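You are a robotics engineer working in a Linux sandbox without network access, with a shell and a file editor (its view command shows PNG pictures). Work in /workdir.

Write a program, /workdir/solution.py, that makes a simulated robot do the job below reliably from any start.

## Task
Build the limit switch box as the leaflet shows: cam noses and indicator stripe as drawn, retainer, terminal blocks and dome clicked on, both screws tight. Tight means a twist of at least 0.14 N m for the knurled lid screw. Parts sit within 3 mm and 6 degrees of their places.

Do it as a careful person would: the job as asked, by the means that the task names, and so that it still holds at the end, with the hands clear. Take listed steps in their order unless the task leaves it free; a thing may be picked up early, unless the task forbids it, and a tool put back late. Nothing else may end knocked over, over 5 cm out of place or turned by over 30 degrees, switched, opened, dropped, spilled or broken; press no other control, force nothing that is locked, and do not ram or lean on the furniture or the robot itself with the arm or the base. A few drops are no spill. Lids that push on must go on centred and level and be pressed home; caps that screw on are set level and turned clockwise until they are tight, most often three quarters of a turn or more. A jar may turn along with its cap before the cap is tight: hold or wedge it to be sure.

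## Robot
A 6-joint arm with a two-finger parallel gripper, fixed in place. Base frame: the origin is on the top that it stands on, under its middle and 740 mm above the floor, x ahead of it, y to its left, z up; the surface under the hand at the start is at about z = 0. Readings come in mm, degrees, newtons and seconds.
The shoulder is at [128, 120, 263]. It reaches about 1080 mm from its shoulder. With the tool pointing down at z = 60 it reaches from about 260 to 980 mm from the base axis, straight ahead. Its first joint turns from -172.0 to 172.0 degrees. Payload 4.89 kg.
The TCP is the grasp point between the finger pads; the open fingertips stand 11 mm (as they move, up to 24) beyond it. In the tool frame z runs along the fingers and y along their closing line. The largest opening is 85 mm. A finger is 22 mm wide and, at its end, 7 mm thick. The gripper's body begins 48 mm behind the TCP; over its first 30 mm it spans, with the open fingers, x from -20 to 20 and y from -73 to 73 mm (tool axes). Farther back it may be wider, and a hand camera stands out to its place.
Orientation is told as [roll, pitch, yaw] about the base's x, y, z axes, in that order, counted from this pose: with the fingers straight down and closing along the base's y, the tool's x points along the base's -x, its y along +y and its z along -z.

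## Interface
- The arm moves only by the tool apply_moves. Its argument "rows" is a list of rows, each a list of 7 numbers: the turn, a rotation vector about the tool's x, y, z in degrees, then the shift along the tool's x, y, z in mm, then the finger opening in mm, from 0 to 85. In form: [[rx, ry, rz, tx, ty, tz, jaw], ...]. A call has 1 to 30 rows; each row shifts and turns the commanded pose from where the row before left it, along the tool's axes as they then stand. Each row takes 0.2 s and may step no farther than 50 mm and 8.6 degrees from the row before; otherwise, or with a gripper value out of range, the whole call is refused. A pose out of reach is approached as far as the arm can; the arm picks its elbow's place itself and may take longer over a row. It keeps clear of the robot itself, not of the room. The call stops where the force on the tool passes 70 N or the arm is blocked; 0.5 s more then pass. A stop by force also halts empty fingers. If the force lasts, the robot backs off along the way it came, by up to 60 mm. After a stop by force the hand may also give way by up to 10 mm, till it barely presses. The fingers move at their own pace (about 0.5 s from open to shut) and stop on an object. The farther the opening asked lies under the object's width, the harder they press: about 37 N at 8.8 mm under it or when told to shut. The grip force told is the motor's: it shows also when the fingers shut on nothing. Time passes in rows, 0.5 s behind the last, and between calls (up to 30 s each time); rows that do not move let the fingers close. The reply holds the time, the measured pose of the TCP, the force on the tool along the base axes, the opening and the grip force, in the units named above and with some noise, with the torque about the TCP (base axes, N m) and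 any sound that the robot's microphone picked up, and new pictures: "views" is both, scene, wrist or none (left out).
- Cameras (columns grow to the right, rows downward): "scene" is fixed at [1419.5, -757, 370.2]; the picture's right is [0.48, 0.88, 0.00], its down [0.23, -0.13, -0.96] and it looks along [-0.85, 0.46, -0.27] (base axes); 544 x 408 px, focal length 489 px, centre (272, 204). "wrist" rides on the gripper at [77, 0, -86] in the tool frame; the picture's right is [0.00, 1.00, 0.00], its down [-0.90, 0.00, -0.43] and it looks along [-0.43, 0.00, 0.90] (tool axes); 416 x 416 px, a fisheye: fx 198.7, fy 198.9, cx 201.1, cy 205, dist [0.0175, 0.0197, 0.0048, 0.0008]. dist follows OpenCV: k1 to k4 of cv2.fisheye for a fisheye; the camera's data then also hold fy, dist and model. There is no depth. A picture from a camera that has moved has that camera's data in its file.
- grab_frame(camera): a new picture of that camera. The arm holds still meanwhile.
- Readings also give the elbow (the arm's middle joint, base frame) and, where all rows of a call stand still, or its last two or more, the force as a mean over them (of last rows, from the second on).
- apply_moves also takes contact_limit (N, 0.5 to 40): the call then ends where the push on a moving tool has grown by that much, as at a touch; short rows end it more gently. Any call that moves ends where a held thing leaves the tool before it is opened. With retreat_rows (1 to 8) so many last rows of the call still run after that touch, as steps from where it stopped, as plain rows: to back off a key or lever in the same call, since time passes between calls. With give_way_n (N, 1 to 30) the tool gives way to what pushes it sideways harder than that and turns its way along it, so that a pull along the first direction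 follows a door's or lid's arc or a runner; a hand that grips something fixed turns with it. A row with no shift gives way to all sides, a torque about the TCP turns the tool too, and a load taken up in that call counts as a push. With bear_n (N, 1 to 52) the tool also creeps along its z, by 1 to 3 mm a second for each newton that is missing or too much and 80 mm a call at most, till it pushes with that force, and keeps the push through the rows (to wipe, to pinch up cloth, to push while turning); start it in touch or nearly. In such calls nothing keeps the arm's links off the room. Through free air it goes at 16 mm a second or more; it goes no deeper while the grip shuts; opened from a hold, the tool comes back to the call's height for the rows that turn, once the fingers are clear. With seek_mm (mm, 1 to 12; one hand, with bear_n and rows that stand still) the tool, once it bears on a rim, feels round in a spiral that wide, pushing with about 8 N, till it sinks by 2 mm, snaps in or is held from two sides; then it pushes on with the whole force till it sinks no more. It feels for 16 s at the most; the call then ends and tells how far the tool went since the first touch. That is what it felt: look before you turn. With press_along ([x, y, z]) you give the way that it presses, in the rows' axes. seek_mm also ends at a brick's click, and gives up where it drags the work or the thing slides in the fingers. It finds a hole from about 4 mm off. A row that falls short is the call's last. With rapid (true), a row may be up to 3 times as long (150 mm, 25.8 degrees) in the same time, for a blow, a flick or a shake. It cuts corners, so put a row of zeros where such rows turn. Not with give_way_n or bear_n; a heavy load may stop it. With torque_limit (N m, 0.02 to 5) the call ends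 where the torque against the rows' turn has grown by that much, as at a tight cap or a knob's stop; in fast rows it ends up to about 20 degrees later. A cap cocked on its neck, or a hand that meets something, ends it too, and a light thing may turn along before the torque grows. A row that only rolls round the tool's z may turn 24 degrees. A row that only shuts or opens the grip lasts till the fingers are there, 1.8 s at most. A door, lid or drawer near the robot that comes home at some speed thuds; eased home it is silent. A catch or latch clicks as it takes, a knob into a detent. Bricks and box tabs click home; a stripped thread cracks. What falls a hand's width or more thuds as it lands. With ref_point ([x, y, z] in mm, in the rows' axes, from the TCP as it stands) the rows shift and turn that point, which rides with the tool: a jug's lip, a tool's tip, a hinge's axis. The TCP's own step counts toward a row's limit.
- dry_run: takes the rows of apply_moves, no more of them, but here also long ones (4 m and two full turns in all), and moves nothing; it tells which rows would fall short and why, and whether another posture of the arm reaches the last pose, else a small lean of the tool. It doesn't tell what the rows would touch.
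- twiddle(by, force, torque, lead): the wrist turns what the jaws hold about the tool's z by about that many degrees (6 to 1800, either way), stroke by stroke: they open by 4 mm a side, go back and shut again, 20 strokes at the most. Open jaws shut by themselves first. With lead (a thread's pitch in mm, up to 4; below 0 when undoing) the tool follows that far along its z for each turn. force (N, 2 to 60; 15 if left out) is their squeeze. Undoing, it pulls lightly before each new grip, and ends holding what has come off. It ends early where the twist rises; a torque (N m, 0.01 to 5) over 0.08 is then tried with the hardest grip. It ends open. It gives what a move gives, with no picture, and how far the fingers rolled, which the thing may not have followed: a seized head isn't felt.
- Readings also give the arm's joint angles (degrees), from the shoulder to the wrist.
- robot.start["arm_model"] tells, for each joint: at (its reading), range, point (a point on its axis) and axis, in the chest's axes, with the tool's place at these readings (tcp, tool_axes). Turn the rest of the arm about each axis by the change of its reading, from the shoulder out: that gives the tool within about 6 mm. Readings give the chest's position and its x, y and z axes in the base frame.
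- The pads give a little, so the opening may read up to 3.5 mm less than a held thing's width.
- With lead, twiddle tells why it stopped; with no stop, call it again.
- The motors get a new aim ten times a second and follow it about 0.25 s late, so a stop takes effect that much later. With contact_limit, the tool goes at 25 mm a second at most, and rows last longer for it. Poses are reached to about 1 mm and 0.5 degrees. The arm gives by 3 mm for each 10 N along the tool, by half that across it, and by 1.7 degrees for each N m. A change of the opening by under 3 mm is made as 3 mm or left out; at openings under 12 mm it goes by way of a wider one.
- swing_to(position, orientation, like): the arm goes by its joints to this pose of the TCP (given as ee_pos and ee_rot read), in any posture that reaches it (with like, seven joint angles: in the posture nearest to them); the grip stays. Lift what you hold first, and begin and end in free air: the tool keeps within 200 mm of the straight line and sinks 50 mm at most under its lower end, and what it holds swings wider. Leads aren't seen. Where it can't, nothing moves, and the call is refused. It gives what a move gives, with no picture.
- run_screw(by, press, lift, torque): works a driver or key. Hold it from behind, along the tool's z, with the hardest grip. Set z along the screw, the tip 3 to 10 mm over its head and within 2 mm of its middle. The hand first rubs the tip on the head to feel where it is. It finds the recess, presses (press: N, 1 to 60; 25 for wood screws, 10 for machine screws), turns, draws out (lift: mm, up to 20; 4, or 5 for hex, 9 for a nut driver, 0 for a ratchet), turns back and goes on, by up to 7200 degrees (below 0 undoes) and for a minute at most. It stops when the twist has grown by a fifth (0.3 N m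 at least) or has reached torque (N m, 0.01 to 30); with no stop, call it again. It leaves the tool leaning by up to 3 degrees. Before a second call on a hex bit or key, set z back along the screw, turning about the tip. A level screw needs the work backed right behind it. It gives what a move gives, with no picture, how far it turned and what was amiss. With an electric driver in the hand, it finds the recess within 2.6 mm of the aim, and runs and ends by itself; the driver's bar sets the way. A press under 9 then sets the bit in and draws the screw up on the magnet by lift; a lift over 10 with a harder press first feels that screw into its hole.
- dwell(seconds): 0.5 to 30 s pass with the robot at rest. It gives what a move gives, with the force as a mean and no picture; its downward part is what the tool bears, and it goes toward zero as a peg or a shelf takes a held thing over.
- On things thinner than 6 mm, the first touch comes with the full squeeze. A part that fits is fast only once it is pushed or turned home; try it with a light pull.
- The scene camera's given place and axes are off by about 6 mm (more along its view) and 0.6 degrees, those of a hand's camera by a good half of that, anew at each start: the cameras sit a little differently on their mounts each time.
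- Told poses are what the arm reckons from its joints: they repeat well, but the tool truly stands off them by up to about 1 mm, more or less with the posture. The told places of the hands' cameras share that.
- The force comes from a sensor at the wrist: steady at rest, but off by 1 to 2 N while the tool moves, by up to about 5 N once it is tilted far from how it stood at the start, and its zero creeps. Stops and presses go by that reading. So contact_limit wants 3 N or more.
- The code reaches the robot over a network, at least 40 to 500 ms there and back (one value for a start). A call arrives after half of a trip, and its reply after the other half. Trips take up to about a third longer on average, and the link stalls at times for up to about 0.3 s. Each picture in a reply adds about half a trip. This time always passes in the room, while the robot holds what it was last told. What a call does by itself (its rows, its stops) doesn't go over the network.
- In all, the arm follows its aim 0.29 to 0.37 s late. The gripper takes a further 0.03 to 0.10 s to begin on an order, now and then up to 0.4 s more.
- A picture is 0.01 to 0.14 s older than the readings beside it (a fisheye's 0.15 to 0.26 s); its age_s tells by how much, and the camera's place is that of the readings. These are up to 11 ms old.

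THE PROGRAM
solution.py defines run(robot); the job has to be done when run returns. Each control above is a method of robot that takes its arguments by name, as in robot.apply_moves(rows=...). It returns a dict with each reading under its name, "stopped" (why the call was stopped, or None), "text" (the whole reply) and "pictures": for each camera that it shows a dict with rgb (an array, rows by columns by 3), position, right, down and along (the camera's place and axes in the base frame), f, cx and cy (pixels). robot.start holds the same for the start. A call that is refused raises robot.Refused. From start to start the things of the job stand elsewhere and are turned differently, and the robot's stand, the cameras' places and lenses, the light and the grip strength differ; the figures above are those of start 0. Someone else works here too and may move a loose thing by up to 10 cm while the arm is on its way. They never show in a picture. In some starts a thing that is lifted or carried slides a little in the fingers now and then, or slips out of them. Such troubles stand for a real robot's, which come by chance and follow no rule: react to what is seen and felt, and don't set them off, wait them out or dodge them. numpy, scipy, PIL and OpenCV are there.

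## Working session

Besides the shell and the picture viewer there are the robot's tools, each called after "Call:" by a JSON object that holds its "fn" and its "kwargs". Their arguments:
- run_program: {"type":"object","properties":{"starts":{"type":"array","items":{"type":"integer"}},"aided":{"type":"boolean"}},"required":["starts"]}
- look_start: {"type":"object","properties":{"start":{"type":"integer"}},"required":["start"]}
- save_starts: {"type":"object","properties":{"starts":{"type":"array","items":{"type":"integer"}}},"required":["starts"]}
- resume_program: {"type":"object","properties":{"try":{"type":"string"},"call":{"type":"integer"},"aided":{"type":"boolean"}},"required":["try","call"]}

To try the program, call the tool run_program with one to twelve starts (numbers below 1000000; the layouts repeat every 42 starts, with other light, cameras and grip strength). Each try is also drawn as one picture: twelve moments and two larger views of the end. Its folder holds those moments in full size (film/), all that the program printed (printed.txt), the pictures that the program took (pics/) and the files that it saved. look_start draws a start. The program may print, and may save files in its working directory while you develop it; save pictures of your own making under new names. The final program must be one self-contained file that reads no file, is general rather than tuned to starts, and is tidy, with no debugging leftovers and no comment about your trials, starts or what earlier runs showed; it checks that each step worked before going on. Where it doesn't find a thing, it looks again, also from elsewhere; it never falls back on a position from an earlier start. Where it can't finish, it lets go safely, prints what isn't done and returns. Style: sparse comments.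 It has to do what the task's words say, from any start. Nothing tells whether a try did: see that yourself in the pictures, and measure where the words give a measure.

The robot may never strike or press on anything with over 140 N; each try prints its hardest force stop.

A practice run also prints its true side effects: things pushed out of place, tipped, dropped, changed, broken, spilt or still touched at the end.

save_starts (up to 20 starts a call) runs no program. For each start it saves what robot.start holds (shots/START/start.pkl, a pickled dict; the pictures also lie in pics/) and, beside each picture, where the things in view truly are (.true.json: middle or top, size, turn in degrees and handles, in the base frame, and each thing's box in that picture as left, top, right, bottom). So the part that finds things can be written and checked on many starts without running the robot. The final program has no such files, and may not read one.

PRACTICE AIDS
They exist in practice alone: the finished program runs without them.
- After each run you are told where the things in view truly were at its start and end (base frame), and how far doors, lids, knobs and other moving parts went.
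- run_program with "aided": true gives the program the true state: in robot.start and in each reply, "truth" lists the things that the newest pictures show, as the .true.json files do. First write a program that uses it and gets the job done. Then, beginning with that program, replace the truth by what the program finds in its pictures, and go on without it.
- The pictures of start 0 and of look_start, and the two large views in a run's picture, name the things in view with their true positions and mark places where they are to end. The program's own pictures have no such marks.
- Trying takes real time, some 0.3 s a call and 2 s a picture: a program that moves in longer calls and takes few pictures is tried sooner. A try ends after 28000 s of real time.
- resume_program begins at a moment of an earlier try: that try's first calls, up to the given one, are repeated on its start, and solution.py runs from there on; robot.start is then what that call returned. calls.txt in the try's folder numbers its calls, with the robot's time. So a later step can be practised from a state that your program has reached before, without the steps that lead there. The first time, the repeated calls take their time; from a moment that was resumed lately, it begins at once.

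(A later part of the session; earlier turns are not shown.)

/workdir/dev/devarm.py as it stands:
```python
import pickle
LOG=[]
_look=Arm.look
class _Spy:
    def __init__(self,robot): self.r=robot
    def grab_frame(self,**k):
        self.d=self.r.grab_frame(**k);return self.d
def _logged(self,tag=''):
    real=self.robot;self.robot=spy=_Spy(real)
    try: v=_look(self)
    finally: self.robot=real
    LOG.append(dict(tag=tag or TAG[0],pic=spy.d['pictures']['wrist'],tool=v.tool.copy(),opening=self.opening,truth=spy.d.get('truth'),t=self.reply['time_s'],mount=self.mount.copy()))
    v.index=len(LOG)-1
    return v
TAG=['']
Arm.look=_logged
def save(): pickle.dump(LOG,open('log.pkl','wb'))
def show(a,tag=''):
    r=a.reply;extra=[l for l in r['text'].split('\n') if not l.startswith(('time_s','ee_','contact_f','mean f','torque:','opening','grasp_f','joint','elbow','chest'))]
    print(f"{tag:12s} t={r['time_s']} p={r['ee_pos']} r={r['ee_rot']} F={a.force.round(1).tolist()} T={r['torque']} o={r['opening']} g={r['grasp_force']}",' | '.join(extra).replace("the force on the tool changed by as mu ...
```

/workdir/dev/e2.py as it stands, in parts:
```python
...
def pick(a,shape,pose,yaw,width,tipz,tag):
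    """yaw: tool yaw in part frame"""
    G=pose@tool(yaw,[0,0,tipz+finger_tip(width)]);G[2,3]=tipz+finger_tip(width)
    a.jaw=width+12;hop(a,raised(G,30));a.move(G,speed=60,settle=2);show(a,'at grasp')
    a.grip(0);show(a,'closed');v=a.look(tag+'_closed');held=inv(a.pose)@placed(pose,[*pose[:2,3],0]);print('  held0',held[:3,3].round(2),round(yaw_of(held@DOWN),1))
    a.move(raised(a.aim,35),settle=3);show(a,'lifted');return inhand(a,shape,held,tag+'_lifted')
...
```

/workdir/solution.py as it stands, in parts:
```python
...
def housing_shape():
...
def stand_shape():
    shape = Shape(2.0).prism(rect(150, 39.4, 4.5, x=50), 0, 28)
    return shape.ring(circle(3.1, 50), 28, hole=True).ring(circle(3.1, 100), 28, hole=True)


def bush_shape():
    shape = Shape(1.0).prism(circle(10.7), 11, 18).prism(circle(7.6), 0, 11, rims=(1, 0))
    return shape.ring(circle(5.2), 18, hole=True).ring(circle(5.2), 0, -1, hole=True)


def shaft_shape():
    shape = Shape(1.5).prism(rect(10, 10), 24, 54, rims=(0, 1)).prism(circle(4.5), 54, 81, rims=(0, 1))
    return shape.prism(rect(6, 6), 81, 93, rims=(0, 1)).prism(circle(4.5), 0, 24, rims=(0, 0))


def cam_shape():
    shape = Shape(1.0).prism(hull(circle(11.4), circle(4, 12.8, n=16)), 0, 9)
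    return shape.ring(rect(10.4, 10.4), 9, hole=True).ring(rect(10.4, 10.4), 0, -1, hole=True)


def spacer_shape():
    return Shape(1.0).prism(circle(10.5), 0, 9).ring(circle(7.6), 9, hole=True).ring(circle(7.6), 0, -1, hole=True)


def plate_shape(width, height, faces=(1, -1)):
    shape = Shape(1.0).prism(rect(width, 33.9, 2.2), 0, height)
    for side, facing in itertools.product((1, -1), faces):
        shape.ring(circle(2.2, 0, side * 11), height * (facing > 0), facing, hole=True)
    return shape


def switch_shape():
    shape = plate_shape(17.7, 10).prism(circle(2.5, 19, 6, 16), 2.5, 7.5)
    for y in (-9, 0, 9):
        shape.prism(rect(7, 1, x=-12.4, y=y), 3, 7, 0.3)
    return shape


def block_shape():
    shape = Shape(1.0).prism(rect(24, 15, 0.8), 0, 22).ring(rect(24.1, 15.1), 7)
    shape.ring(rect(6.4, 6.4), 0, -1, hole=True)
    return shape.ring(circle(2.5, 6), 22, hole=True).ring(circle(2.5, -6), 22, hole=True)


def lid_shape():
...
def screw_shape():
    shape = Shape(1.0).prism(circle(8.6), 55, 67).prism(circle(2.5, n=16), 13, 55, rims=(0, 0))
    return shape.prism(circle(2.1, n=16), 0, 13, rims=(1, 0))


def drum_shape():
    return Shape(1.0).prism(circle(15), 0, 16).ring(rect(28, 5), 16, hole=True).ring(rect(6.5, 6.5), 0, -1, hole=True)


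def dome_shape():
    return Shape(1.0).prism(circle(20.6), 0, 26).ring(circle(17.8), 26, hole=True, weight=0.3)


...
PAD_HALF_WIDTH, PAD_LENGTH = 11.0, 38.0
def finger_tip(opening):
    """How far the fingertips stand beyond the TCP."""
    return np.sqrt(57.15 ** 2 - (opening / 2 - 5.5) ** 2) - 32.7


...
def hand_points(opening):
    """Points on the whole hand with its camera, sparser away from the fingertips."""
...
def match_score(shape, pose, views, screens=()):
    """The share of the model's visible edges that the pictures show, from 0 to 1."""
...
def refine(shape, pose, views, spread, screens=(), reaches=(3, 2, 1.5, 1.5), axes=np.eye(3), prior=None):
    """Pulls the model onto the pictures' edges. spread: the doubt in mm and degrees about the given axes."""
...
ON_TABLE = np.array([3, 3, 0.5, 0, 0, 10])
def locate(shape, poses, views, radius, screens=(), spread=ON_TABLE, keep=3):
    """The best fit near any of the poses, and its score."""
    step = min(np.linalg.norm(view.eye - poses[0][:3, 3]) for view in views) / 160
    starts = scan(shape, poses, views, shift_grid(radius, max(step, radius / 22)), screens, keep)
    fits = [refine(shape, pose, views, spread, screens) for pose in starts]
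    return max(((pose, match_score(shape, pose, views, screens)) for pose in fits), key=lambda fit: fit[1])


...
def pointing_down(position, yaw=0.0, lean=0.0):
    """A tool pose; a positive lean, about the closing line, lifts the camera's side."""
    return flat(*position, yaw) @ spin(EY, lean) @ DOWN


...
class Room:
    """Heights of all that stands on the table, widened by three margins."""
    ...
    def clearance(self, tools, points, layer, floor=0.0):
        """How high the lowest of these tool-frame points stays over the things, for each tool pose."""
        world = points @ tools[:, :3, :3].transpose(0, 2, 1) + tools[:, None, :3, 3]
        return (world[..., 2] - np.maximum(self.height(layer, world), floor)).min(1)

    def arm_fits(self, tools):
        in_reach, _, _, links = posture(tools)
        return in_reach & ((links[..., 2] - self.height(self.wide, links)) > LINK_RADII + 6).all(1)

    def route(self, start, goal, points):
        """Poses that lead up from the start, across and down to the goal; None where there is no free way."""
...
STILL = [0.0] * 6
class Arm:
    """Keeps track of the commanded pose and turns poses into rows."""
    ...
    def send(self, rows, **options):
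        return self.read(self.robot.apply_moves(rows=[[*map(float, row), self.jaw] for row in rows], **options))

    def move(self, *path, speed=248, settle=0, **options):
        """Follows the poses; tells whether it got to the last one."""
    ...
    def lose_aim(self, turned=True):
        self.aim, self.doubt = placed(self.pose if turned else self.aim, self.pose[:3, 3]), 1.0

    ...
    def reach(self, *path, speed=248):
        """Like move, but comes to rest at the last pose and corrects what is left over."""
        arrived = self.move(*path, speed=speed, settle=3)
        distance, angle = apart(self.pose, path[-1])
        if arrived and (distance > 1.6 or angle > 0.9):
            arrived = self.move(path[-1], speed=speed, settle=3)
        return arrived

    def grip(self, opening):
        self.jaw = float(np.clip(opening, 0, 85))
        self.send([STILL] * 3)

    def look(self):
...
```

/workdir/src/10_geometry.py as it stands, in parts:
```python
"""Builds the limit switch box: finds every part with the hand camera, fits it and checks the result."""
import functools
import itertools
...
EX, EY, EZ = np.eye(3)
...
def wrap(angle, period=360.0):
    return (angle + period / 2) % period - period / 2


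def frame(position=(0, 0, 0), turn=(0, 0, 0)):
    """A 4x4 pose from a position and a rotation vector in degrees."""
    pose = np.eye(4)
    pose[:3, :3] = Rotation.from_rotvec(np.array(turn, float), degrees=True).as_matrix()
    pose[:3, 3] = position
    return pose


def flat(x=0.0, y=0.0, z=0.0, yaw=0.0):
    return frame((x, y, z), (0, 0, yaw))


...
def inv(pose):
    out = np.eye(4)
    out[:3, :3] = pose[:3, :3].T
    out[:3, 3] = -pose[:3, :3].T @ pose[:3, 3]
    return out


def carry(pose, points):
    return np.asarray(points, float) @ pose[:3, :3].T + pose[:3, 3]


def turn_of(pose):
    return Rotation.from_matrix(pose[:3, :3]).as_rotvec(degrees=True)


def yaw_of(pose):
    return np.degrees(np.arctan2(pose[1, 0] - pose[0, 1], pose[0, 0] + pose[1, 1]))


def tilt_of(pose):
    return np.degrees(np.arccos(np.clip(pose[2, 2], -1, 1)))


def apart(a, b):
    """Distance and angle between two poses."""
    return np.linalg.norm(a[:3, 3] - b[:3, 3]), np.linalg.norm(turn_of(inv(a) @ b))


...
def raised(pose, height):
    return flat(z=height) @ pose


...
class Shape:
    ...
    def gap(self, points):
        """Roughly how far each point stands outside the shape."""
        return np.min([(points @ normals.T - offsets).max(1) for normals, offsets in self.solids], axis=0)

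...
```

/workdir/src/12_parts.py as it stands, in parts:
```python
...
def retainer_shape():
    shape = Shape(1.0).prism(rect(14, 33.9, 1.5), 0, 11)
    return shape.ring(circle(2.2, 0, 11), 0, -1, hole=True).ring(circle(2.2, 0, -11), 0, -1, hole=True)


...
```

View /workdir/v/a.png

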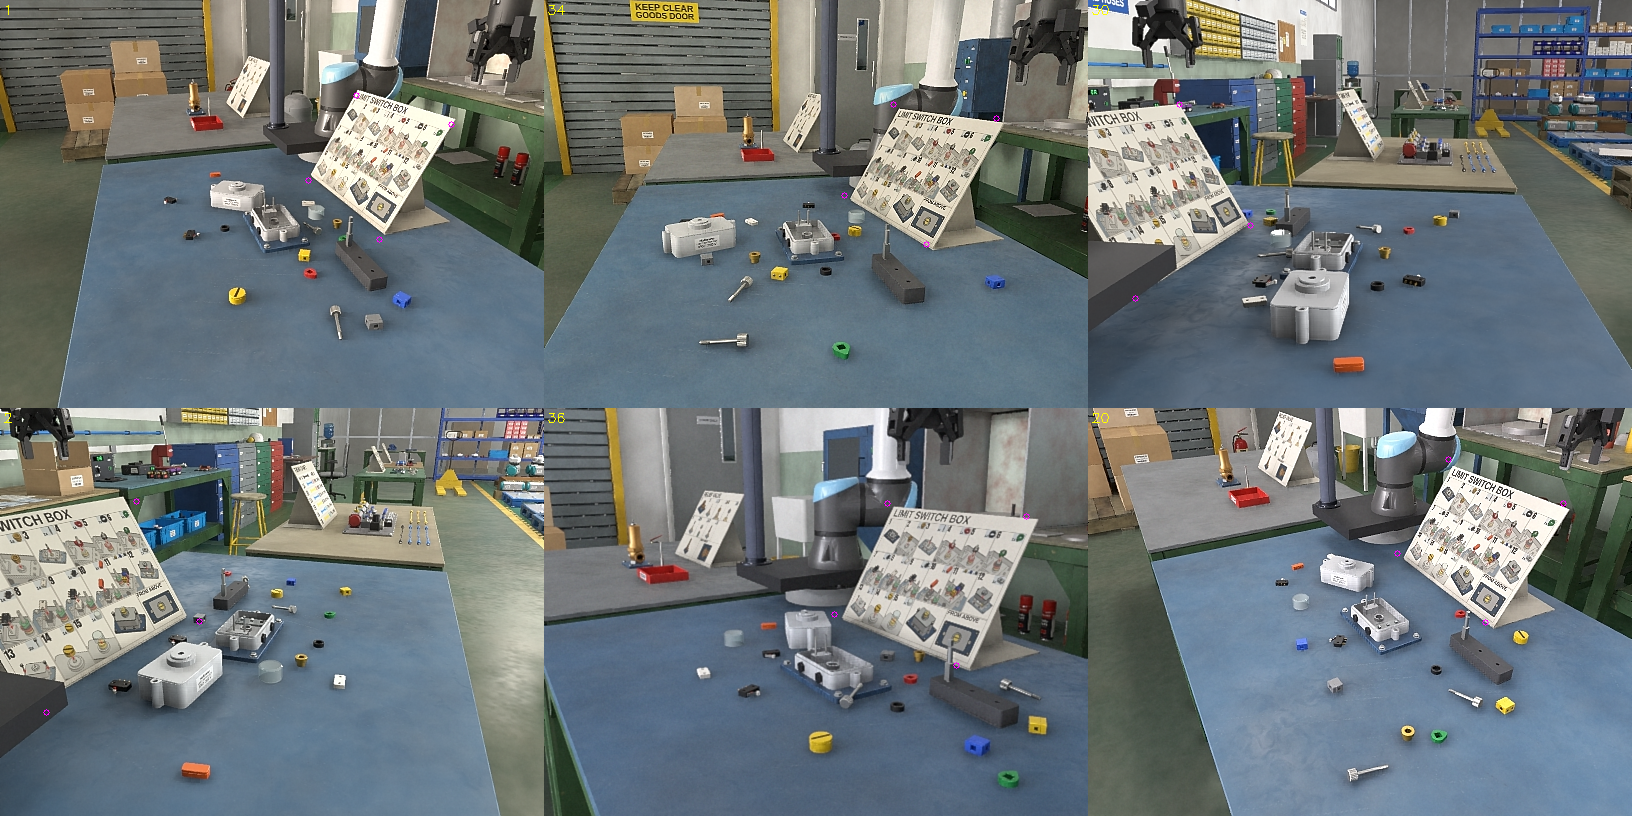

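```bash
cd /workdir; cat > src/13_kinds.py <<'E'


@dataclasses.dataclass(eq=False)
class Kind:
    """A sort of part. period: the turn that maps it onto itself, 0 if round. held: the heights that pads can hold."""
    name: str
    shape: Shape
    period: float
    held: tuple
    lowest: float = 1.5

    @property
    def core(self):
        return np.linspace(*self.held, 12)[:, None] * EZ


BUSH = Kind("bush", bush_shape(), 0, (11, 18))
SHAFT = Kind("shaft", shaft_shape(), 180, (58, 81), 58)
RED_CAM = Kind("red cam", cam_shape(), 360, (0, 9))
GREEN_CAM = Kind("green cam", cam_shape(), 360, (0, 9))
SPACER = Kind("spacer", spacer_shape(), 0, (0, 9))
SWITCH = Kind("microswitch", switch_shape(), 360, (0, 10))
INSULATOR = Kind("insulator", plate_shape(18, 8), 180, (0, 8))
RETAINER = Kind("retainer", retainer_shape(), 180, (0, 11))
BLUE_BLOCK, YELLOW_BLOCK, GREY_BLOCK = (Kind(colour + " terminal block", block_shape(), 180, (8, 22))
                                        for colour in ("blue", "yellow", "grey"))
LID = Kind("lid", lid_shape(), 180, (50, 59), 50.5)
SCREW = Kind("lid screw", screw_shape(), 0, (55, 67), 52)
DRUM = Kind("indicator drum", drum_shape(), 180, (0, 16))
DOME = Kind("dome", dome_shape(), 0, (6, 26))
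HOUSING, STAND = housing_shape(), stand_shape()
E
sed -i 's/^import functools/import dataclasses\nimport functools/' src/10_geometry.py
cat > src/50_grasp.py <<'E'


# ---------------------------------------------------------------- grasps

@dataclasses.dataclass(eq=False)
class Grasp:
    tool: np.ndarray
    width: float
    cost: float = 0.0
    opening: float = 0.0
    end_lean: float = 0.0
    seat: np.ndarray = None


def between_pads(kind, pose, tool, tip):
    """The part's width between pads that end at this depth, and how far off centre it lies."""
    skin = carry(inv(tool) @ pose, kind.shape.skin)
    across = skin[(np.abs(skin[:, 0]) < PAD_HALF_WIDTH + 0.5) & (skin[:, 2] < tip + 0.3), 1]
    return (np.ptp(across), (across.max() + across.min()) / 2) if len(across) else (0.0, 0.0)


def upright_grasp(kind, pose, yaw, height):
    """Fingers straight down, their tips at this height of the part."""
    tool = pointing_down(carry(pose, EZ * height), yaw)
    width, _ = between_pads(kind, pose, tool, 0)
    return Grasp(raised(tool, finger_tip(width)), width)


def leaning_grasp(kind, pose, yaw, lean, end_lean):
    """Covers most of the part's core, with the pads off the table both at this lean and at the one it ends with."""
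    axes = pointing_down(pose[:3, 3], yaw, lean)
    local = inv(axes) @ pose
    corners, core = carry(local, kind.shape.points), carry(local, kind.core)
    places = core[:, 0].mean() + np.arange(-10.0, 11.0)
    tips = np.full(len(places), core[:, 2].max() + 5)
    for angle in np.radians([lean, end_lean]):
        up = np.array([np.sin(angle), 0, -np.cos(angle)])
        floor = (corners @ up).min() + (kind.lowest if local[:3, 2] @ up > 0.99 else 1.5)
        tips = np.minimum(tips, (places * up[0] - PAD_HALF_WIDTH * abs(up[0]) - floor) / np.cos(angle))
    inside = np.minimum(PAD_HALF_WIDTH - np.abs(core[:, 0] - places[:, None]), tips[:, None] - core[:, 2])
    cover = np.clip(inside / 3 + 0.2, 0, 1).mean(1) - 0.003 * np.abs(places - core[:, 0].mean())
    best = cover.argmax()
    tool = axes @ frame((places[best], 0, tips[best]))
    width, offset = between_pads(kind, pose, tool, 0)
    cost = 60 * (1 - cover[best]) + (np.inf if cover[best] < 0.2 or not 0 < width < 76 else 0)
    return Grasp(tool @ frame((0, offset, -finger_tip(width))), width, cost, end_lean=end_lean)


def lean_when_upright(pose, yaw, lean):
    """The lean that a hand, having taken the part at this yaw and lean, needs to hold it upright."""
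    axis = pointing_down((0, 0, 0), yaw, lean)[:3, :3].T @ pose[:3, 2]
    return lean + wrap(np.degrees(np.arctan2(axis[0], -axis[2])) - lean)


def fits_in(room, grasp):
    """Opens the grasp as wide as the neighbours let it and adds the cost of a tight spot; False where none is free."""
    tools = np.array([grasp.tool, raised(grasp.tool, 20), raised(grasp.tool, 40)])
    if not room.arm_fits(tools).all():
        return False
    for extra, cost in ((14, 0), (9, 10), (5, 25)):
        grasp.opening = min(85, round(grasp.width + extra))
        points = hand_points(grasp.opening)
        body = points[points[:, 2] < -30]
        if room.clearance(tools[:1], points, room.tight) > 0.3 and room.clearance(tools[:1], body, room.tight) > 6:
            grasp.cost += cost + 15 * (room.clearance(tools[:1], points, room.roomy)[0] < 0)
            return True
    return False
E
cat > dev/e4.py <<'E'
def side_pose(c,yaw,kind):
    P=flat(*c[:2],0,yaw)
    return P
def T(a,name,k=0):
    return [t for t in TRUTH if t['name']==name][k]
TRUTH=[{'name':'microswitch','centre':[98,-365,5],'yaw':-173},{'name':'microswitch','centre':[324,-511,5],'yaw':128},{'name':'ins','centre':[636,-542,4],'yaw':41},{'name':'ret','centre':[187,-265,6],'yaw':36}]
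H=flat(549.5+.7,-319.75-.63,0,0.03)
LEAF=H@flat(-75,228,0,-1.6)
def room(extra=()):
    return Room([(HOUSING,H),(SHAFT.shape,H@flat(z=11.5)),(STAND,H@flat(165,115)),*extra],LEAF@flat(30))
LIDP=flat(343,-321,0,-25)
R=room([(LID.shape,LIDP)])
def go(a,goal,load=None):
    pts=hand_points(round(a.jaw))
    if load is not None: pts=np.vstack([pts,carry(load[1],load[0].shape.skin[::7])])
    path=R.route(a.aim,goal,pts)
    if path is None: print('NO ROUTE',goal[:3,3]);raise SystemExit
    if not a.reach(*path): show(a,'route stop')
def see(a,kind,guesses,tag,radius=8):
    c=carry(guesses[0],kind.shape.middle);best=[]
    for yaw in range(0,360,15):
        for lean in (0,-15,15,-30,30):
            t=pointing_down(c,yaw,lean)@frame((-55,0,-62-c[2]));tt=np.array([t])
            if R.arm_fits(tt)[0] and R.clearance(tt,hand_points(85),R.roomy,28)[0]>8: best.append((abs(lean)*5+apart(a.aim,t)[1],t))
    a.jaw=85.;go(a,min(best,key=lambda b:b[0])[1]);v=a.look(tag)
    pose,s=locate(kind.shape,guesses,[v],radius);print('see',tag,pose[:3,3].round(1),round(yaw_of(pose),1),round(s,2));return pose,v
def take(a,kind,pose,v,g,tag):
    a.jaw=float(g.opening);go(a,raised(g.tool,40));v2=a.look(tag+'_pre')
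    new=refine(kind.shape,pose,[v,v2],ON_TABLE*[1,1,2,1,1,kind.period>0 or tilt_of(pose)>5]);print('  pre',(new[:3,3]-pose[:3,3]).round(2),round(apart(new,pose)[1],1),round(match_score(kind.shape,new,[v2]),2))
    tool=new@inv(pose)@g.tool;tool[2,3]=g.tool[2,3]
    a.reach(raised(tool,30));ok=a.move(tool,speed=25,contact_limit=6,settle=2)
    if not ok: show(a,'at grasp')
    a.grip(0);show(a,f'closed {g.width:.1f}');a.look(tag+'_closed');held=inv(a.pose)@new
    a.reach(raised(a.aim,35));return inhand(a,kind,held,tag+'_lifted')
def inhand(a,kind,held,tag):
    v=a.look(tag);p=refine(kind.shape,v.tool@held,[v],np.array([1,1,.1,.1,.1,2]),axes=v.tool[:3,:3]);h=inv(v.tool)@p
    print('  held',tag,h[:3,3].round(2),'d',(h[:3,3]-held[:3,3]).round(2),turn_of(h@inv(held)).round(1),round(match_score(kind.shape,p,[v]),2));return h
def fit_grasp(a,kind,pose,seat,hands,height):
    out=[]
    for hand in hands:
        for k in np.arange(0,360,kind.period or 15):
            g=upright_grasp(kind,pose,yaw_of(pose)+hand-yaw_of(inv(H)@seat)+k,height);g.seat=seat@flat(yaw=-k)
            end=g.seat@inv(pose)@g.tool
            if fits_in(R,g) and R.arm_fits(np.array([end]))[0]: out.append((g.cost+.1*apart(a.aim,g.tool)[1]+.1*apart(end,g.tool)[1],g))
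    return min(out,key=lambda o:o[0])[1] if out else None
def put(a,kind,held,seat,entry,tag,press=8,release=6):
    goal=seat@inv(held);go(a,raised(goal,entry+5),(kind,held));held=inhand(a,kind,held,tag+'_hover');goal=seat@inv(held)
    a.reach(raised(goal,entry+3));print('  err',(a.pose[:3,3]-goal[:3,3]).round(2))
    a.move(raised(goal,-3),speed=15,contact_limit=5);gap=lambda:a.pose[2,3]-goal[2,3];show(a,f'down {gap():.1f}')
    along=[float(x) for x in -a.pose[2,:3]]
    if gap()>5: a.send([STILL]*3,bear_n=10,seek_mm=3,press_along=along);a.lose_aim();show(a,f'seek {gap():.1f}')
    for f in np.atleast_1d(press):
        a.send([STILL]*8,bear_n=float(f),press_along=along);show(a,f'bear {gap():.1f}')
        if 'click' in a.reply['text']: break
    a.send([STILL]*5,bear_n=2,press_along=along);a.lose_aim();show(a,f'eased {gap():.1f}')
    a.look(tag+'_seated');a.grip(a.opening+release);show(a,'open');up=raised(a.aim,entry+25);a.move(up,speed=100,settle=3);print('  up err',(a.pose[:3,3]-up[:3,3]).round(1));a.look(tag+'_after')
def whole(a,kind,guess,seat,hands,height,entry,tag,**k):
    pose,v=see(a,kind,guess,tag);g=fit_grasp(a,kind,pose,seat,hands,height);held=take(a,kind,pose,v,g,tag);put(a,kind,held,g.seat,entry,tag,**k)
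E
cat > dev/e4a.py <<'E'
def run(robot):
  try:
    a=Arm(robot);a.mount[:]=frame([4.25,4.0,2.7],[-.15,-.15,.14])@frame(turn=[0,.04,-.04])
    for kind,(x,y,yaw),z,tag,press in ((SWITCH,(324,-511,128),35.5,'sw1',8),(INSULATOR,(636,-542,41),45.5,'ins',8),(SWITCH,(98,-365,-173),53.5,'sw2',8),(RETAINER,(187,-265,36),63.5,'ret',(10,20,30,40))):
        G=[flat(x,y,-.7,yaw+d)@flat(-2.7*(kind is SWITCH)) for d in (0,180)]
        whole(a,kind,G,H@flat(-40,0,z),(0,180),1.5,68-z,tag,press=press)
  finally: save()
E
cat src/*.py dev/devarm.py dev/e4.py dev/e4a.py > solution.py
```

```text
(no output)
```

Call:
{"fn": "resume_program", "kwargs": {"try": "009_start6", "call": 90}}

```text
start 6: the program crashed; ended at 233 s after 46 calls; force stops 0; side effects: none; picture: runs/011_start6/film.png
truly, at the start (base frame, mm): shaft bush middle [868.0, -92.0, 9.0], turned 165.0 degrees; cam shaft middle [715.0, -205.0, 51.0], turned 0.0 degrees; red cam middle [705.0, -422.0, 5.0], turned -99.0 degrees; cam spacer middle [641.0, -145.0, 5.0], turned 9.0 degrees; green cam middle [728.0, -369.0, 5.0], turned -161.0 degrees; microswitch middle [98.0, -365.0, 5.0], turned -173.0 degrees; microswitch middle [324.0, -511.0, 5.0], turned 128.0 degrees; switch insulator middle [636.0, -542.0, 4.0], turned 41.0 degrees; switch box lid middle [343.0, -321.0, 30.0], turned -25.0 degrees; indicator drum middle [915.0, -131.0, 8.0], turned 1.0 degrees; switch retainer middle [187.0, -265.0, 6.0], turned 36.0 degrees; grey terminal block middle [782.0, -406.0, 8.0], turned 6.0 degrees; blue terminal block middle [685.0, -307.0, 8.0], turned 110.0 degrees; yellow terminal block middle [932.0, -302.0, 8.0], turned -114.0 degrees; knurled lid screw middle [827.0, -260.0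, 6.0], turned 3.0 degrees; knurled lid screw middle [579.0, -153.0, 6.0], turned -50.0 degrees
truly, at the end (base frame, mm): cam shaft middle [550.0, -320.0, 58.0], turned -1.0 degrees; red cam middle [548.0, -320.0, 41.0], turned 0.0 degrees; cam spacer middle [551.0, -321.0, 50.0], turned 9.0 degrees; green cam middle [550.0, -323.0, 59.0], turned -1.0 degrees; microswitch middle [98.0, -365.0, 5.0], turned -173.0 degrees; microswitch middle [513.0, -320.0, 40.0], turned 0.0 degrees; switch insulator middle [510.0, -320.0, 49.0], turned 0.0 degrees; switch box lid middle [343.0, -321.0, 30.0], turned -25.0 degrees; indicator drum middle [915.0, -131.0, 8.0], turned 1.0 degrees; switch retainer middle [187.0, -265.0, 6.0], turned 36.0 degrees; grey terminal block middle [782.0, -406.0, 8.0], turned 6.0 degrees; blue terminal block middle [685.0, -307.0, 8.0], turned 110.0 degrees; yellow terminal block middle [932.0, -302.0, 8.0], turned -114.0 degrees; knurled lid screw middle [827.0, -260.0, 6.0], turned 3.0 degrees; knurled lid screw middle [579.0, -153.0, 6.0], turned -50.0 degrees; clear dome middle [499.0, -433.0, 13.0], turned 7.0 degrees
.4, -0.3, 5.6] T=[-0.01, -0.1, 0.02] o=34.0 g=39.8 the tool went since the first touch: [0.2, 0.6, 0.1] | stopped in row 3: it sank and bears again, or is held from two sides; the commanded pose is now the measured one
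bear -1.1    t=194.7 p=[511.0, -319.8, 59.4] r=[-0.3, -0.2, -0.3] F=[-2.4, 0.7, 7.6] T=[0.16, -0.1, 0.05] o=34.0 g=39.6 
eased -1.0   t=196.4 p=[510.9, -319.7, 59.5] r=[-0.5, -0.2, -0.4] F=[-1.0, 0.0, 2.4] T=[0.0, -0.12, 0.02] o=34.0 g=39.6 
open         t=197.9 p=[511.0, -319.7, 59.4] r=[-0.5, -0.2, -0.4] F=[-0.8, -0.1, 0.6] T=[0.02, -0.13, 0.02] o=40.3 g=0.1 
  up err [ 0.1 -0.3 -0.2]
see ins [ 6.363e+02 -5.427e+02 -4.000e-01] -139.2 0.9
  pre [ 0.03 -0.05  0.71] 0.2 0.86
closed 33.9  t=211.5 p=[636.2, -542.5, 24.5] r=[0.1, 0.0, 41.0] F=[-0.4, 0.3, 0.7] T=[-0.06, -0.05, 0.02] o=34.0 g=39.4 
  held ins_lifted [ 0.04 -0.38 24.23] d [-0.06 -0.09  0.02] [ 0.   0.  -0.3] 0.71
  held ins_hover [ 0.22 -0.34 24.26] d [0.18 0.04 0.03] [-0.   0.   0.5] 0.7
  err [-0.42 -0.09 25.04]
down -0.2    t=220.7 p=[510.4, -320.5, 69.6] r=[0.2, 0.1, 0.5] F=[-0.9, 0.5, 1.1] T=[-0.06, -0.14, 0.02] o=34.0 g=39.3 stopped in row 10: touch
bear -0.2    t=222.9 p=[510.4, -320.5, 69.6] r=[0.1, 0.0, 0.5] F=[-2.0, 1.2, 7.5] T=[-0.05, -0.06, 0.02] o=34.0 g=39.7 
eased -0.2   t=224.5 p=[510.3, -320.1, 69.6] r=[0.2, 0.1, 0.5] F=[-0.8, 0.2, 2.6] T=[-0.05, -0.11, 0.01] o=34.0 g=39.7 
open         t=226.1 p=[510.3, -320.2, 69.6] r=[0.2, 0.1, 0.5] F=[-0.8, 0.2, 0.6] T=[-0.05, -0.1, 0.02] o=40.3 g=0.1 
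  up err [-0.3  0.2  0. ]
see sw2 [ 101.2 -364.9   -0.8] -172.8 0.57
Traceback (most recent call last):
  File "solution.py", line 1054, in run
    whole(a,kind,G,H@flat(-40,0,z),(0,180),1.5,68-z,tag,press=press)
    ~~~~~^^^^^^^^^^^^^^^^^^^^^^^^^^^^^^^^^^^^^^^^^^^^^^^^^^^^^^^^^^^
  File "solution.py", line 1048, in whole
    pose,v=see(a,kind,guess,tag);g=fit_grasp(a,kind,pose,seat,hands,height);held=take(a,kind,pose,v,g,tag);put(a,kind,held,g.seat,entry,tag,**k)
                                                                                 ~~~~^^^^^^^^^^^^^^^^^^^^^
  File "solution.py", line 1018, in take
    a.jaw=float(g.opening);go(a,raised(g.tool,40));v2=a.look(tag+'_pre')
                ^^^^^^^^^
AttributeError: 'NoneType' object has no attribute 'opening'
```

```bash
cd /workdir; ls; wc -l src/*.py dev/*.py; cat src/10_geometry.py src/12_parts.py
```

```text
dev
pics
runs
shots
solution.py
src
start0
v
  193 src/10_geometry.py
  108 src/12_parts.py
   31 src/13_kinds.py
   46 src/15_hand.py
  225 src/20_vision.py
  140 src/25_reach.py
   88 src/30_arm.py
   72 src/40_find.py
   67 src/50_grasp.py
   45 dev/ba.py
   39 dev/base.py
   20 dev/devarm.py
   36 dev/e1.py
   40 dev/e2.py
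   18 dev/e3.py
   58 dev/e4.py
    7 dev/e4a.py
   19 dev/joint.py
   17 dev/leaf.py
   22 dev/lib.py
   52 dev/measure.py
   27 dev/parts0.py
   16 dev/plate.py
    9 dev/plate2.py
   12 dev/t_leaf.py
    7 dev/truth.py
   34 dev/vis.py
 1448 total
"""Builds the limit switch box: finds every part with the hand camera, fits it and checks the result."""
import dataclasses
import functools
import itertools

import cv2
import numpy as np
from scipy.spatial.transform import Rotation

EX, EY, EZ = np.eye(3)


# ---------------------------------------------------------------- geometry

def unit(v):
    v = np.asarray(v, float)
    return v / np.maximum(np.linalg.norm(v, axis=-1, keepdims=True), 1e-9)


def wrap(angle, period=360.0):
    return (angle + period / 2) % period - period / 2


def frame(position=(0, 0, 0), turn=(0, 0, 0)):
    """A 4x4 pose from a position and a rotation vector in degrees."""
    pose = np.eye(4)
    pose[:3, :3] = Rotation.from_rotvec(np.array(turn, float), degrees=True).as_matrix()
    pose[:3, 3] = position
    return pose


def flat(x=0.0, y=0.0, z=0.0, yaw=0.0):
    return frame((x, y, z), (0, 0, yaw))


def spin(axis, angle):
    return frame(turn=np.asarray(axis) * angle)


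def inv(pose):
    out = np.eye(4)
    out[:3, :3] = pose[:3, :3].T
    out[:3, 3] = -pose[:3, :3].T @ pose[:3, 3]
    return out


def carry(pose, points):
    return np.asarray(points, float) @ pose[:3, :3].T + pose[:3, 3]


def turn_of(pose):
    return Rotation.from_matrix(pose[:3, :3]).as_rotvec(degrees=True)


def yaw_of(pose):
    return np.degrees(np.arctan2(pose[1, 0] - pose[0, 1], pose[0, 0] + pose[1, 1]))


def tilt_of(pose):
    return np.degrees(np.arccos(np.clip(pose[2, 2], -1, 1)))


def apart(a, b):
    """Distance and angle between two poses."""
    return np.linalg.norm(a[:3, 3] - b[:3, 3]), np.linalg.norm(turn_of(inv(a) @ b))


def placed(pose, position):
    out = pose.copy()
    out[:3, 3] = position
    return out


def raised(pose, height):
    return flat(z=height) @ pose


def circle(radius, x=0.0, y=0.0, n=32):
    a = np.arange(n) * 2 * np.pi / n
    return np.c_[x + radius * np.cos(a), y + radius * np.sin(a)]


def hull(*outlines):
    points = np.vstack(outlines).astype(np.float32)
    return cv2.convexHull(points)[:, 0].astype(float)


def rect(length, width, corner=0.0, x=0.0, y=0.0):
    signs = np.array([[1, 1], [-1, 1], [-1, -1], [1, -1]])
    centres = signs * [length / 2 - corner, width / 2 - corner] + [x, y]
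    return hull(*(circle(corner, *c, n=16) for c in centres)) if corner else centres


class Shape:
    """A rigid thing as convex prisms, with sample points on the edges that a camera can see."""

    def __init__(self, spacing=1.5):
        self.spacing = spacing
        self.solids, self.corners, self.rows = [], [], []
        self._skin = None

    def _add(self, point, along, face_a, face_b, smooth, weight, pose):
        rotate = pose[:3, :3].T
        n = len(point)
        self.rows.append(np.c_[carry(pose, point), along @ rotate, face_a @ rotate, face_b @ rotate,
                               np.broadcast_to(smooth, n), np.full(n, weight)])

    def ring(self, outline, z, facing=1, hole=False, weight=1.0, pose=np.eye(4)):
        """The rim of a face at this height; a hole or a marking shows only from the face's side."""
        sides = np.roll(outline, -1, 0) - outline
        run = np.r_[0, np.cumsum(np.linalg.norm(sides, axis=1))]
        n = max(12, 4 * round(run[-1] / self.spacing / 4))
        at = (np.arange(n) + 0.5) * run[-1] / n
        i = np.searchsorted(run, at) - 1
        along = np.c_[unit(sides)[i], np.zeros(n)]
        point = np.c_[outline[i], np.full(n, z)] + along * (at - run[i])[:, None]
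        cap = np.tile(EZ * facing, (n, 1))
        self._add(point, along, cap, cap if hole else np.cross(along, EZ), 0, weight, pose)
        return self

    def prism(self, outline, low, high, weight=1.0, rims=(1, 1), pose=np.eye(4)):
        sides = unit(np.roll(outline, -1, 0) - outline)
        outward = np.c_[sides[:, 1], -sides[:, 0], np.zeros(len(sides))]
        normals = np.r_[outward, [EZ, -EZ]] @ pose[:3, :3].T
        offsets = np.r_[(outward[:, :2] * outline).sum(1), high, -low] + normals @ pose[:3, 3]
        self.solids.append((normals, offsets))
        self.corners.append(carry(pose, [(*p, z) for z in (low, high) for p in outline]))
        if weight:
            for z, facing, share in zip((low, high), (-1, 1), rims):
                if share:
                    self.ring(outline, z, facing, weight=weight * share, pose=pose)
            n = max(1, round((high - low) / self.spacing) - 1)
            before = np.roll(outward, 1, 0)
            for z in np.linspace(low, high, n + 2)[1:-1]:
                self._add(np.c_[outline, np.full(len(outline), z)], np.tile(EZ, (len(outline), 1)),
                          before, outward, (before * outward).sum(1) > 0.7, weight, pose)
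        return self

    def edges(self, pose, eye, screens=()):
        """Visible edge samples in the shape's frame: points, directions, weights, and which are outline."""
        if len(self.rows) > 1:
            self.rows = [np.vstack(self.rows)]
        rows = self.rows[0]
        local_eye = carry(inv(pose), eye)
        sight = local_eye - rows[:, :3]
        a, b = (rows[:, 6:9] * sight).sum(1) > 0, (rows[:, 9:12] * sight).sum(1) > 0
        keep = np.where(rows[:, 12] > 0, a != b, a | b)
        rows, outline = rows[keep], (a != b)[keep]
        start = rows[:, :3] + 0.15 * (rows[:, 6:9] + rows[:, 9:12])
        clear = ~self.hides(start, local_eye)
        for other, where in screens:
            clear &= ~other.hides(carry(inv(where) @ pose, start), carry(inv(where), eye))
        rows = rows[clear]
        return rows[:, :3], rows[:, 3:6], rows[:, 13], outline[clear]

    def hides(self, points, eye):
        hidden = np.zeros(len(points), bool)
        for normals, offsets in self.solids:
            start = points @ normals.T - offsets
            slope = normals @ eye - offsets - start
            at = -start / np.where(np.abs(slope) < 1e-9, 1e-9, slope)
            enter = np.where(slope < 0, at, 0).max(1, initial=0)
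            hidden |= enter < np.where(slope >= 0, at, 1).min(1, initial=1)
        return hidden

    def gap(self, points):
        """Roughly how far each point stands outside the shape."""
        return np.min([(points @ normals.T - offsets).max(1) for normals, offsets in self.solids], axis=0)

    @property
    def skin(self):
        """Points about 4 mm apart on the sides of the prisms."""
        if self._skin is None:
            walls = []
            for corners in self.corners:
                low, high = np.split(corners, 2)
                steps = np.linalg.norm(np.roll(low, -1, 0) - low, axis=1)
                if steps.max() > 4:
                    low = np.vstack([np.linspace(a, b, int(step / 4) + 1, endpoint=False)
                                     for a, b, step in zip(low, np.roll(low, -1, 0), steps)])
                rise = high[0] - low[0]
                walls += [low + rise * share for share in np.linspace(0, 1, int(np.linalg.norm(rise) / 4) + 2)]
            self._skin = np.vstack(walls)
        return self._skin

    @property
    def points(self):
        return np.vstack(self.corners)

    @property
    def middle(self):
        points = self.points
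        return (points.min(0) + points.max(0)) / 2


# ---------------------------------------------------------------- the kit
# Box frame: x runs from the switch posts to the terminal rail, the cable glands face -y.
# A part's frame has its origin under its middle, with z up as it is fitted.

def housing_shape():
    shape = Shape(2.0).ring(rect(130.2, 88.1, 10.3), 34.4, hole=True).ring(rect(117.7, 75.5, 4), 38.4, hole=True)
    for side in (1, -1):
        shape.prism(rect(120, 2.6, y=side * 39.4), 9, 38.1, 0).prism(rect(2.6, 78, x=side * 60.5), 9, 38.1, 0)
        shape.prism(rect(112, 3, y=side * 42.3), 9, 34.1, 0).prism(rect(3, 70, x=side * 63.3), 9, 34.1, 0)
        shape.prism(hull(circle(7.45, side * 72), rect(1, 14.9, x=side * 64)), 9, 34.1, 0)
        shape.ring(circle(7.45, side * 72), 34.1, hole=True, weight=0.7).ring(circle(3, side * 72), 34.1, hole=True)
        shape.prism(circle(2, -40, side * 11, 16), 35, 68, rims=(0, 1))
    shape.prism(rect(18, 34, 1, x=-40), 20, 35, rims=(0, 1))
    shape.prism(circle(11.7), 20, 28.3, rims=(0, 1)).ring(circle(8.35), 28.3, hole=True)
    shape.prism(rect(27.5, 65.7, x=38), 23, 25, rims=(0, 1))
    return shape.prism(rect(196, 112, 3), 0, 9, 0)


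def stand_shape():
    shape = Shape(2.0).prism(rect(150, 39.4, 4.5, x=50), 0, 28)
    return shape.ring(circle(3.1, 50), 28, hole=True).ring(circle(3.1, 100), 28, hole=True)


def bush_shape():
    shape = Shape(1.0).prism(circle(10.7), 11, 18).prism(circle(7.6), 0, 11, rims=(1, 0))
    return shape.ring(circle(5.2), 18, hole=True).ring(circle(5.2), 0, -1, hole=True)


def shaft_shape():
    shape = Shape(1.5).prism(rect(10, 10), 24, 54, rims=(0, 1)).prism(circle(4.5), 54, 81, rims=(0, 1))
    return shape.prism(rect(6, 6), 81, 93, rims=(0, 1)).prism(circle(4.5), 0, 24, rims=(0, 0))


def cam_shape():
    shape = Shape(1.0).prism(hull(circle(11.4), circle(4, 12.8, n=16)), 0, 9)
    return shape.ring(rect(10.4, 10.4), 9, hole=True).ring(rect(10.4, 10.4), 0, -1, hole=True)


def spacer_shape():
    return Shape(1.0).prism(circle(10.5), 0, 9).ring(circle(7.6), 9, hole=True).ring(circle(7.6), 0, -1, hole=True)


def plate_shape(width, height, faces=(1, -1)):
    shape = Shape(1.0).prism(rect(width, 33.9, 2.2), 0, height)
    for side, facing in itertools.product((1, -1), faces):
        shape.ring(circle(2.2, 0, side * 11), height * (facing > 0), facing, hole=True)
    return shape


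def switch_shape():
    shape = plate_shape(17.7, 10).prism(circle(2.5, 19, 6, 16), 2.5, 7.5)
    for y in (-9, 0, 9):
        shape.prism(rect(7, 1, x=-12.4, y=y), 3, 7, 0.3)
    return shape


def block_shape():
    shape = Shape(1.0).prism(rect(24, 15, 0.8), 0, 22).ring(rect(24.1, 15.1), 7)
    shape.ring(rect(6.4, 6.4), 0, -1, hole=True)
    return shape.ring(circle(2.5, 6), 22, hole=True).ring(circle(2.5, -6), 22, hole=True)


def lid_shape():
    shape = Shape(2.0).prism(rect(130.1, 88.1, 10.3), 0, 45).ring(circle(5), 59, hole=True)
    shape.prism(circle(22.3), 45, 49, 0.5, rims=(0, 1)).prism(circle(17.6), 49, 59, 0.5, rims=(0, 1))
    for side in (1, -1):
        shape.prism(hull(circle(7.45, side * 72), rect(1, 14.9, x=side * 64)), 0, 45)
        shape.ring(circle(3.3, side * 72), 45, hole=True)
    return shape


def screw_shape():
    shape = Shape(1.0).prism(circle(8.6), 55, 67).prism(circle(2.5, n=16), 13, 55, rims=(0, 0))
    return shape.prism(circle(2.1, n=16), 0, 13, rims=(1, 0))


def drum_shape():
    return Shape(1.0).prism(circle(15), 0, 16).ring(rect(28, 5), 16, hole=True).ring(rect(6.5, 6.5), 0, -1, hole=True)


def dome_shape():
    return Shape(1.0).prism(circle(20.6), 0, 26).ring(circle(17.8), 26, hole=True, weight=0.3)


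def retainer_shape():
    shape = Shape(1.0).prism(rect(14, 33.9, 1.5), 0, 11)
    return shape.ring(circle(2.2, 0, 11), 0, -1, hole=True).ring(circle(2.2, 0, -11), 0, -1, hole=True)


# The leaflet's origin is the middle of its lower edge; it faces -y.
BOARD = frame((0, 0, 2), (60, 0, 0))
BOARD_SIZE = np.array([420.0, 305.0])
LEAFLET = Shape(8.0).prism(rect(*BOARD_SIZE, y=152.5), -5, 0, pose=BOARD).prism(rect(420, 185, y=97.5), 0, 3)


def leaflet_bulk():
    """The leaflet in small pieces, so that heights and silhouettes follow it closely."""
    shape = Shape().prism(rect(330, 50, y=170), 0, 70, 0)
    for x in np.linspace(-157.5, 157.5, 4):
        shape.prism(rect(105, 190, x=x, y=95), 0, 4, 0)
        for y in np.arange(12.7, 305, 25.4):
            shape.prism(rect(105, 25.4, x=x, y=y), -6, 0, 0, pose=BOARD)
    return shape


LEAFLET_BULK = leaflet_bulk()
```

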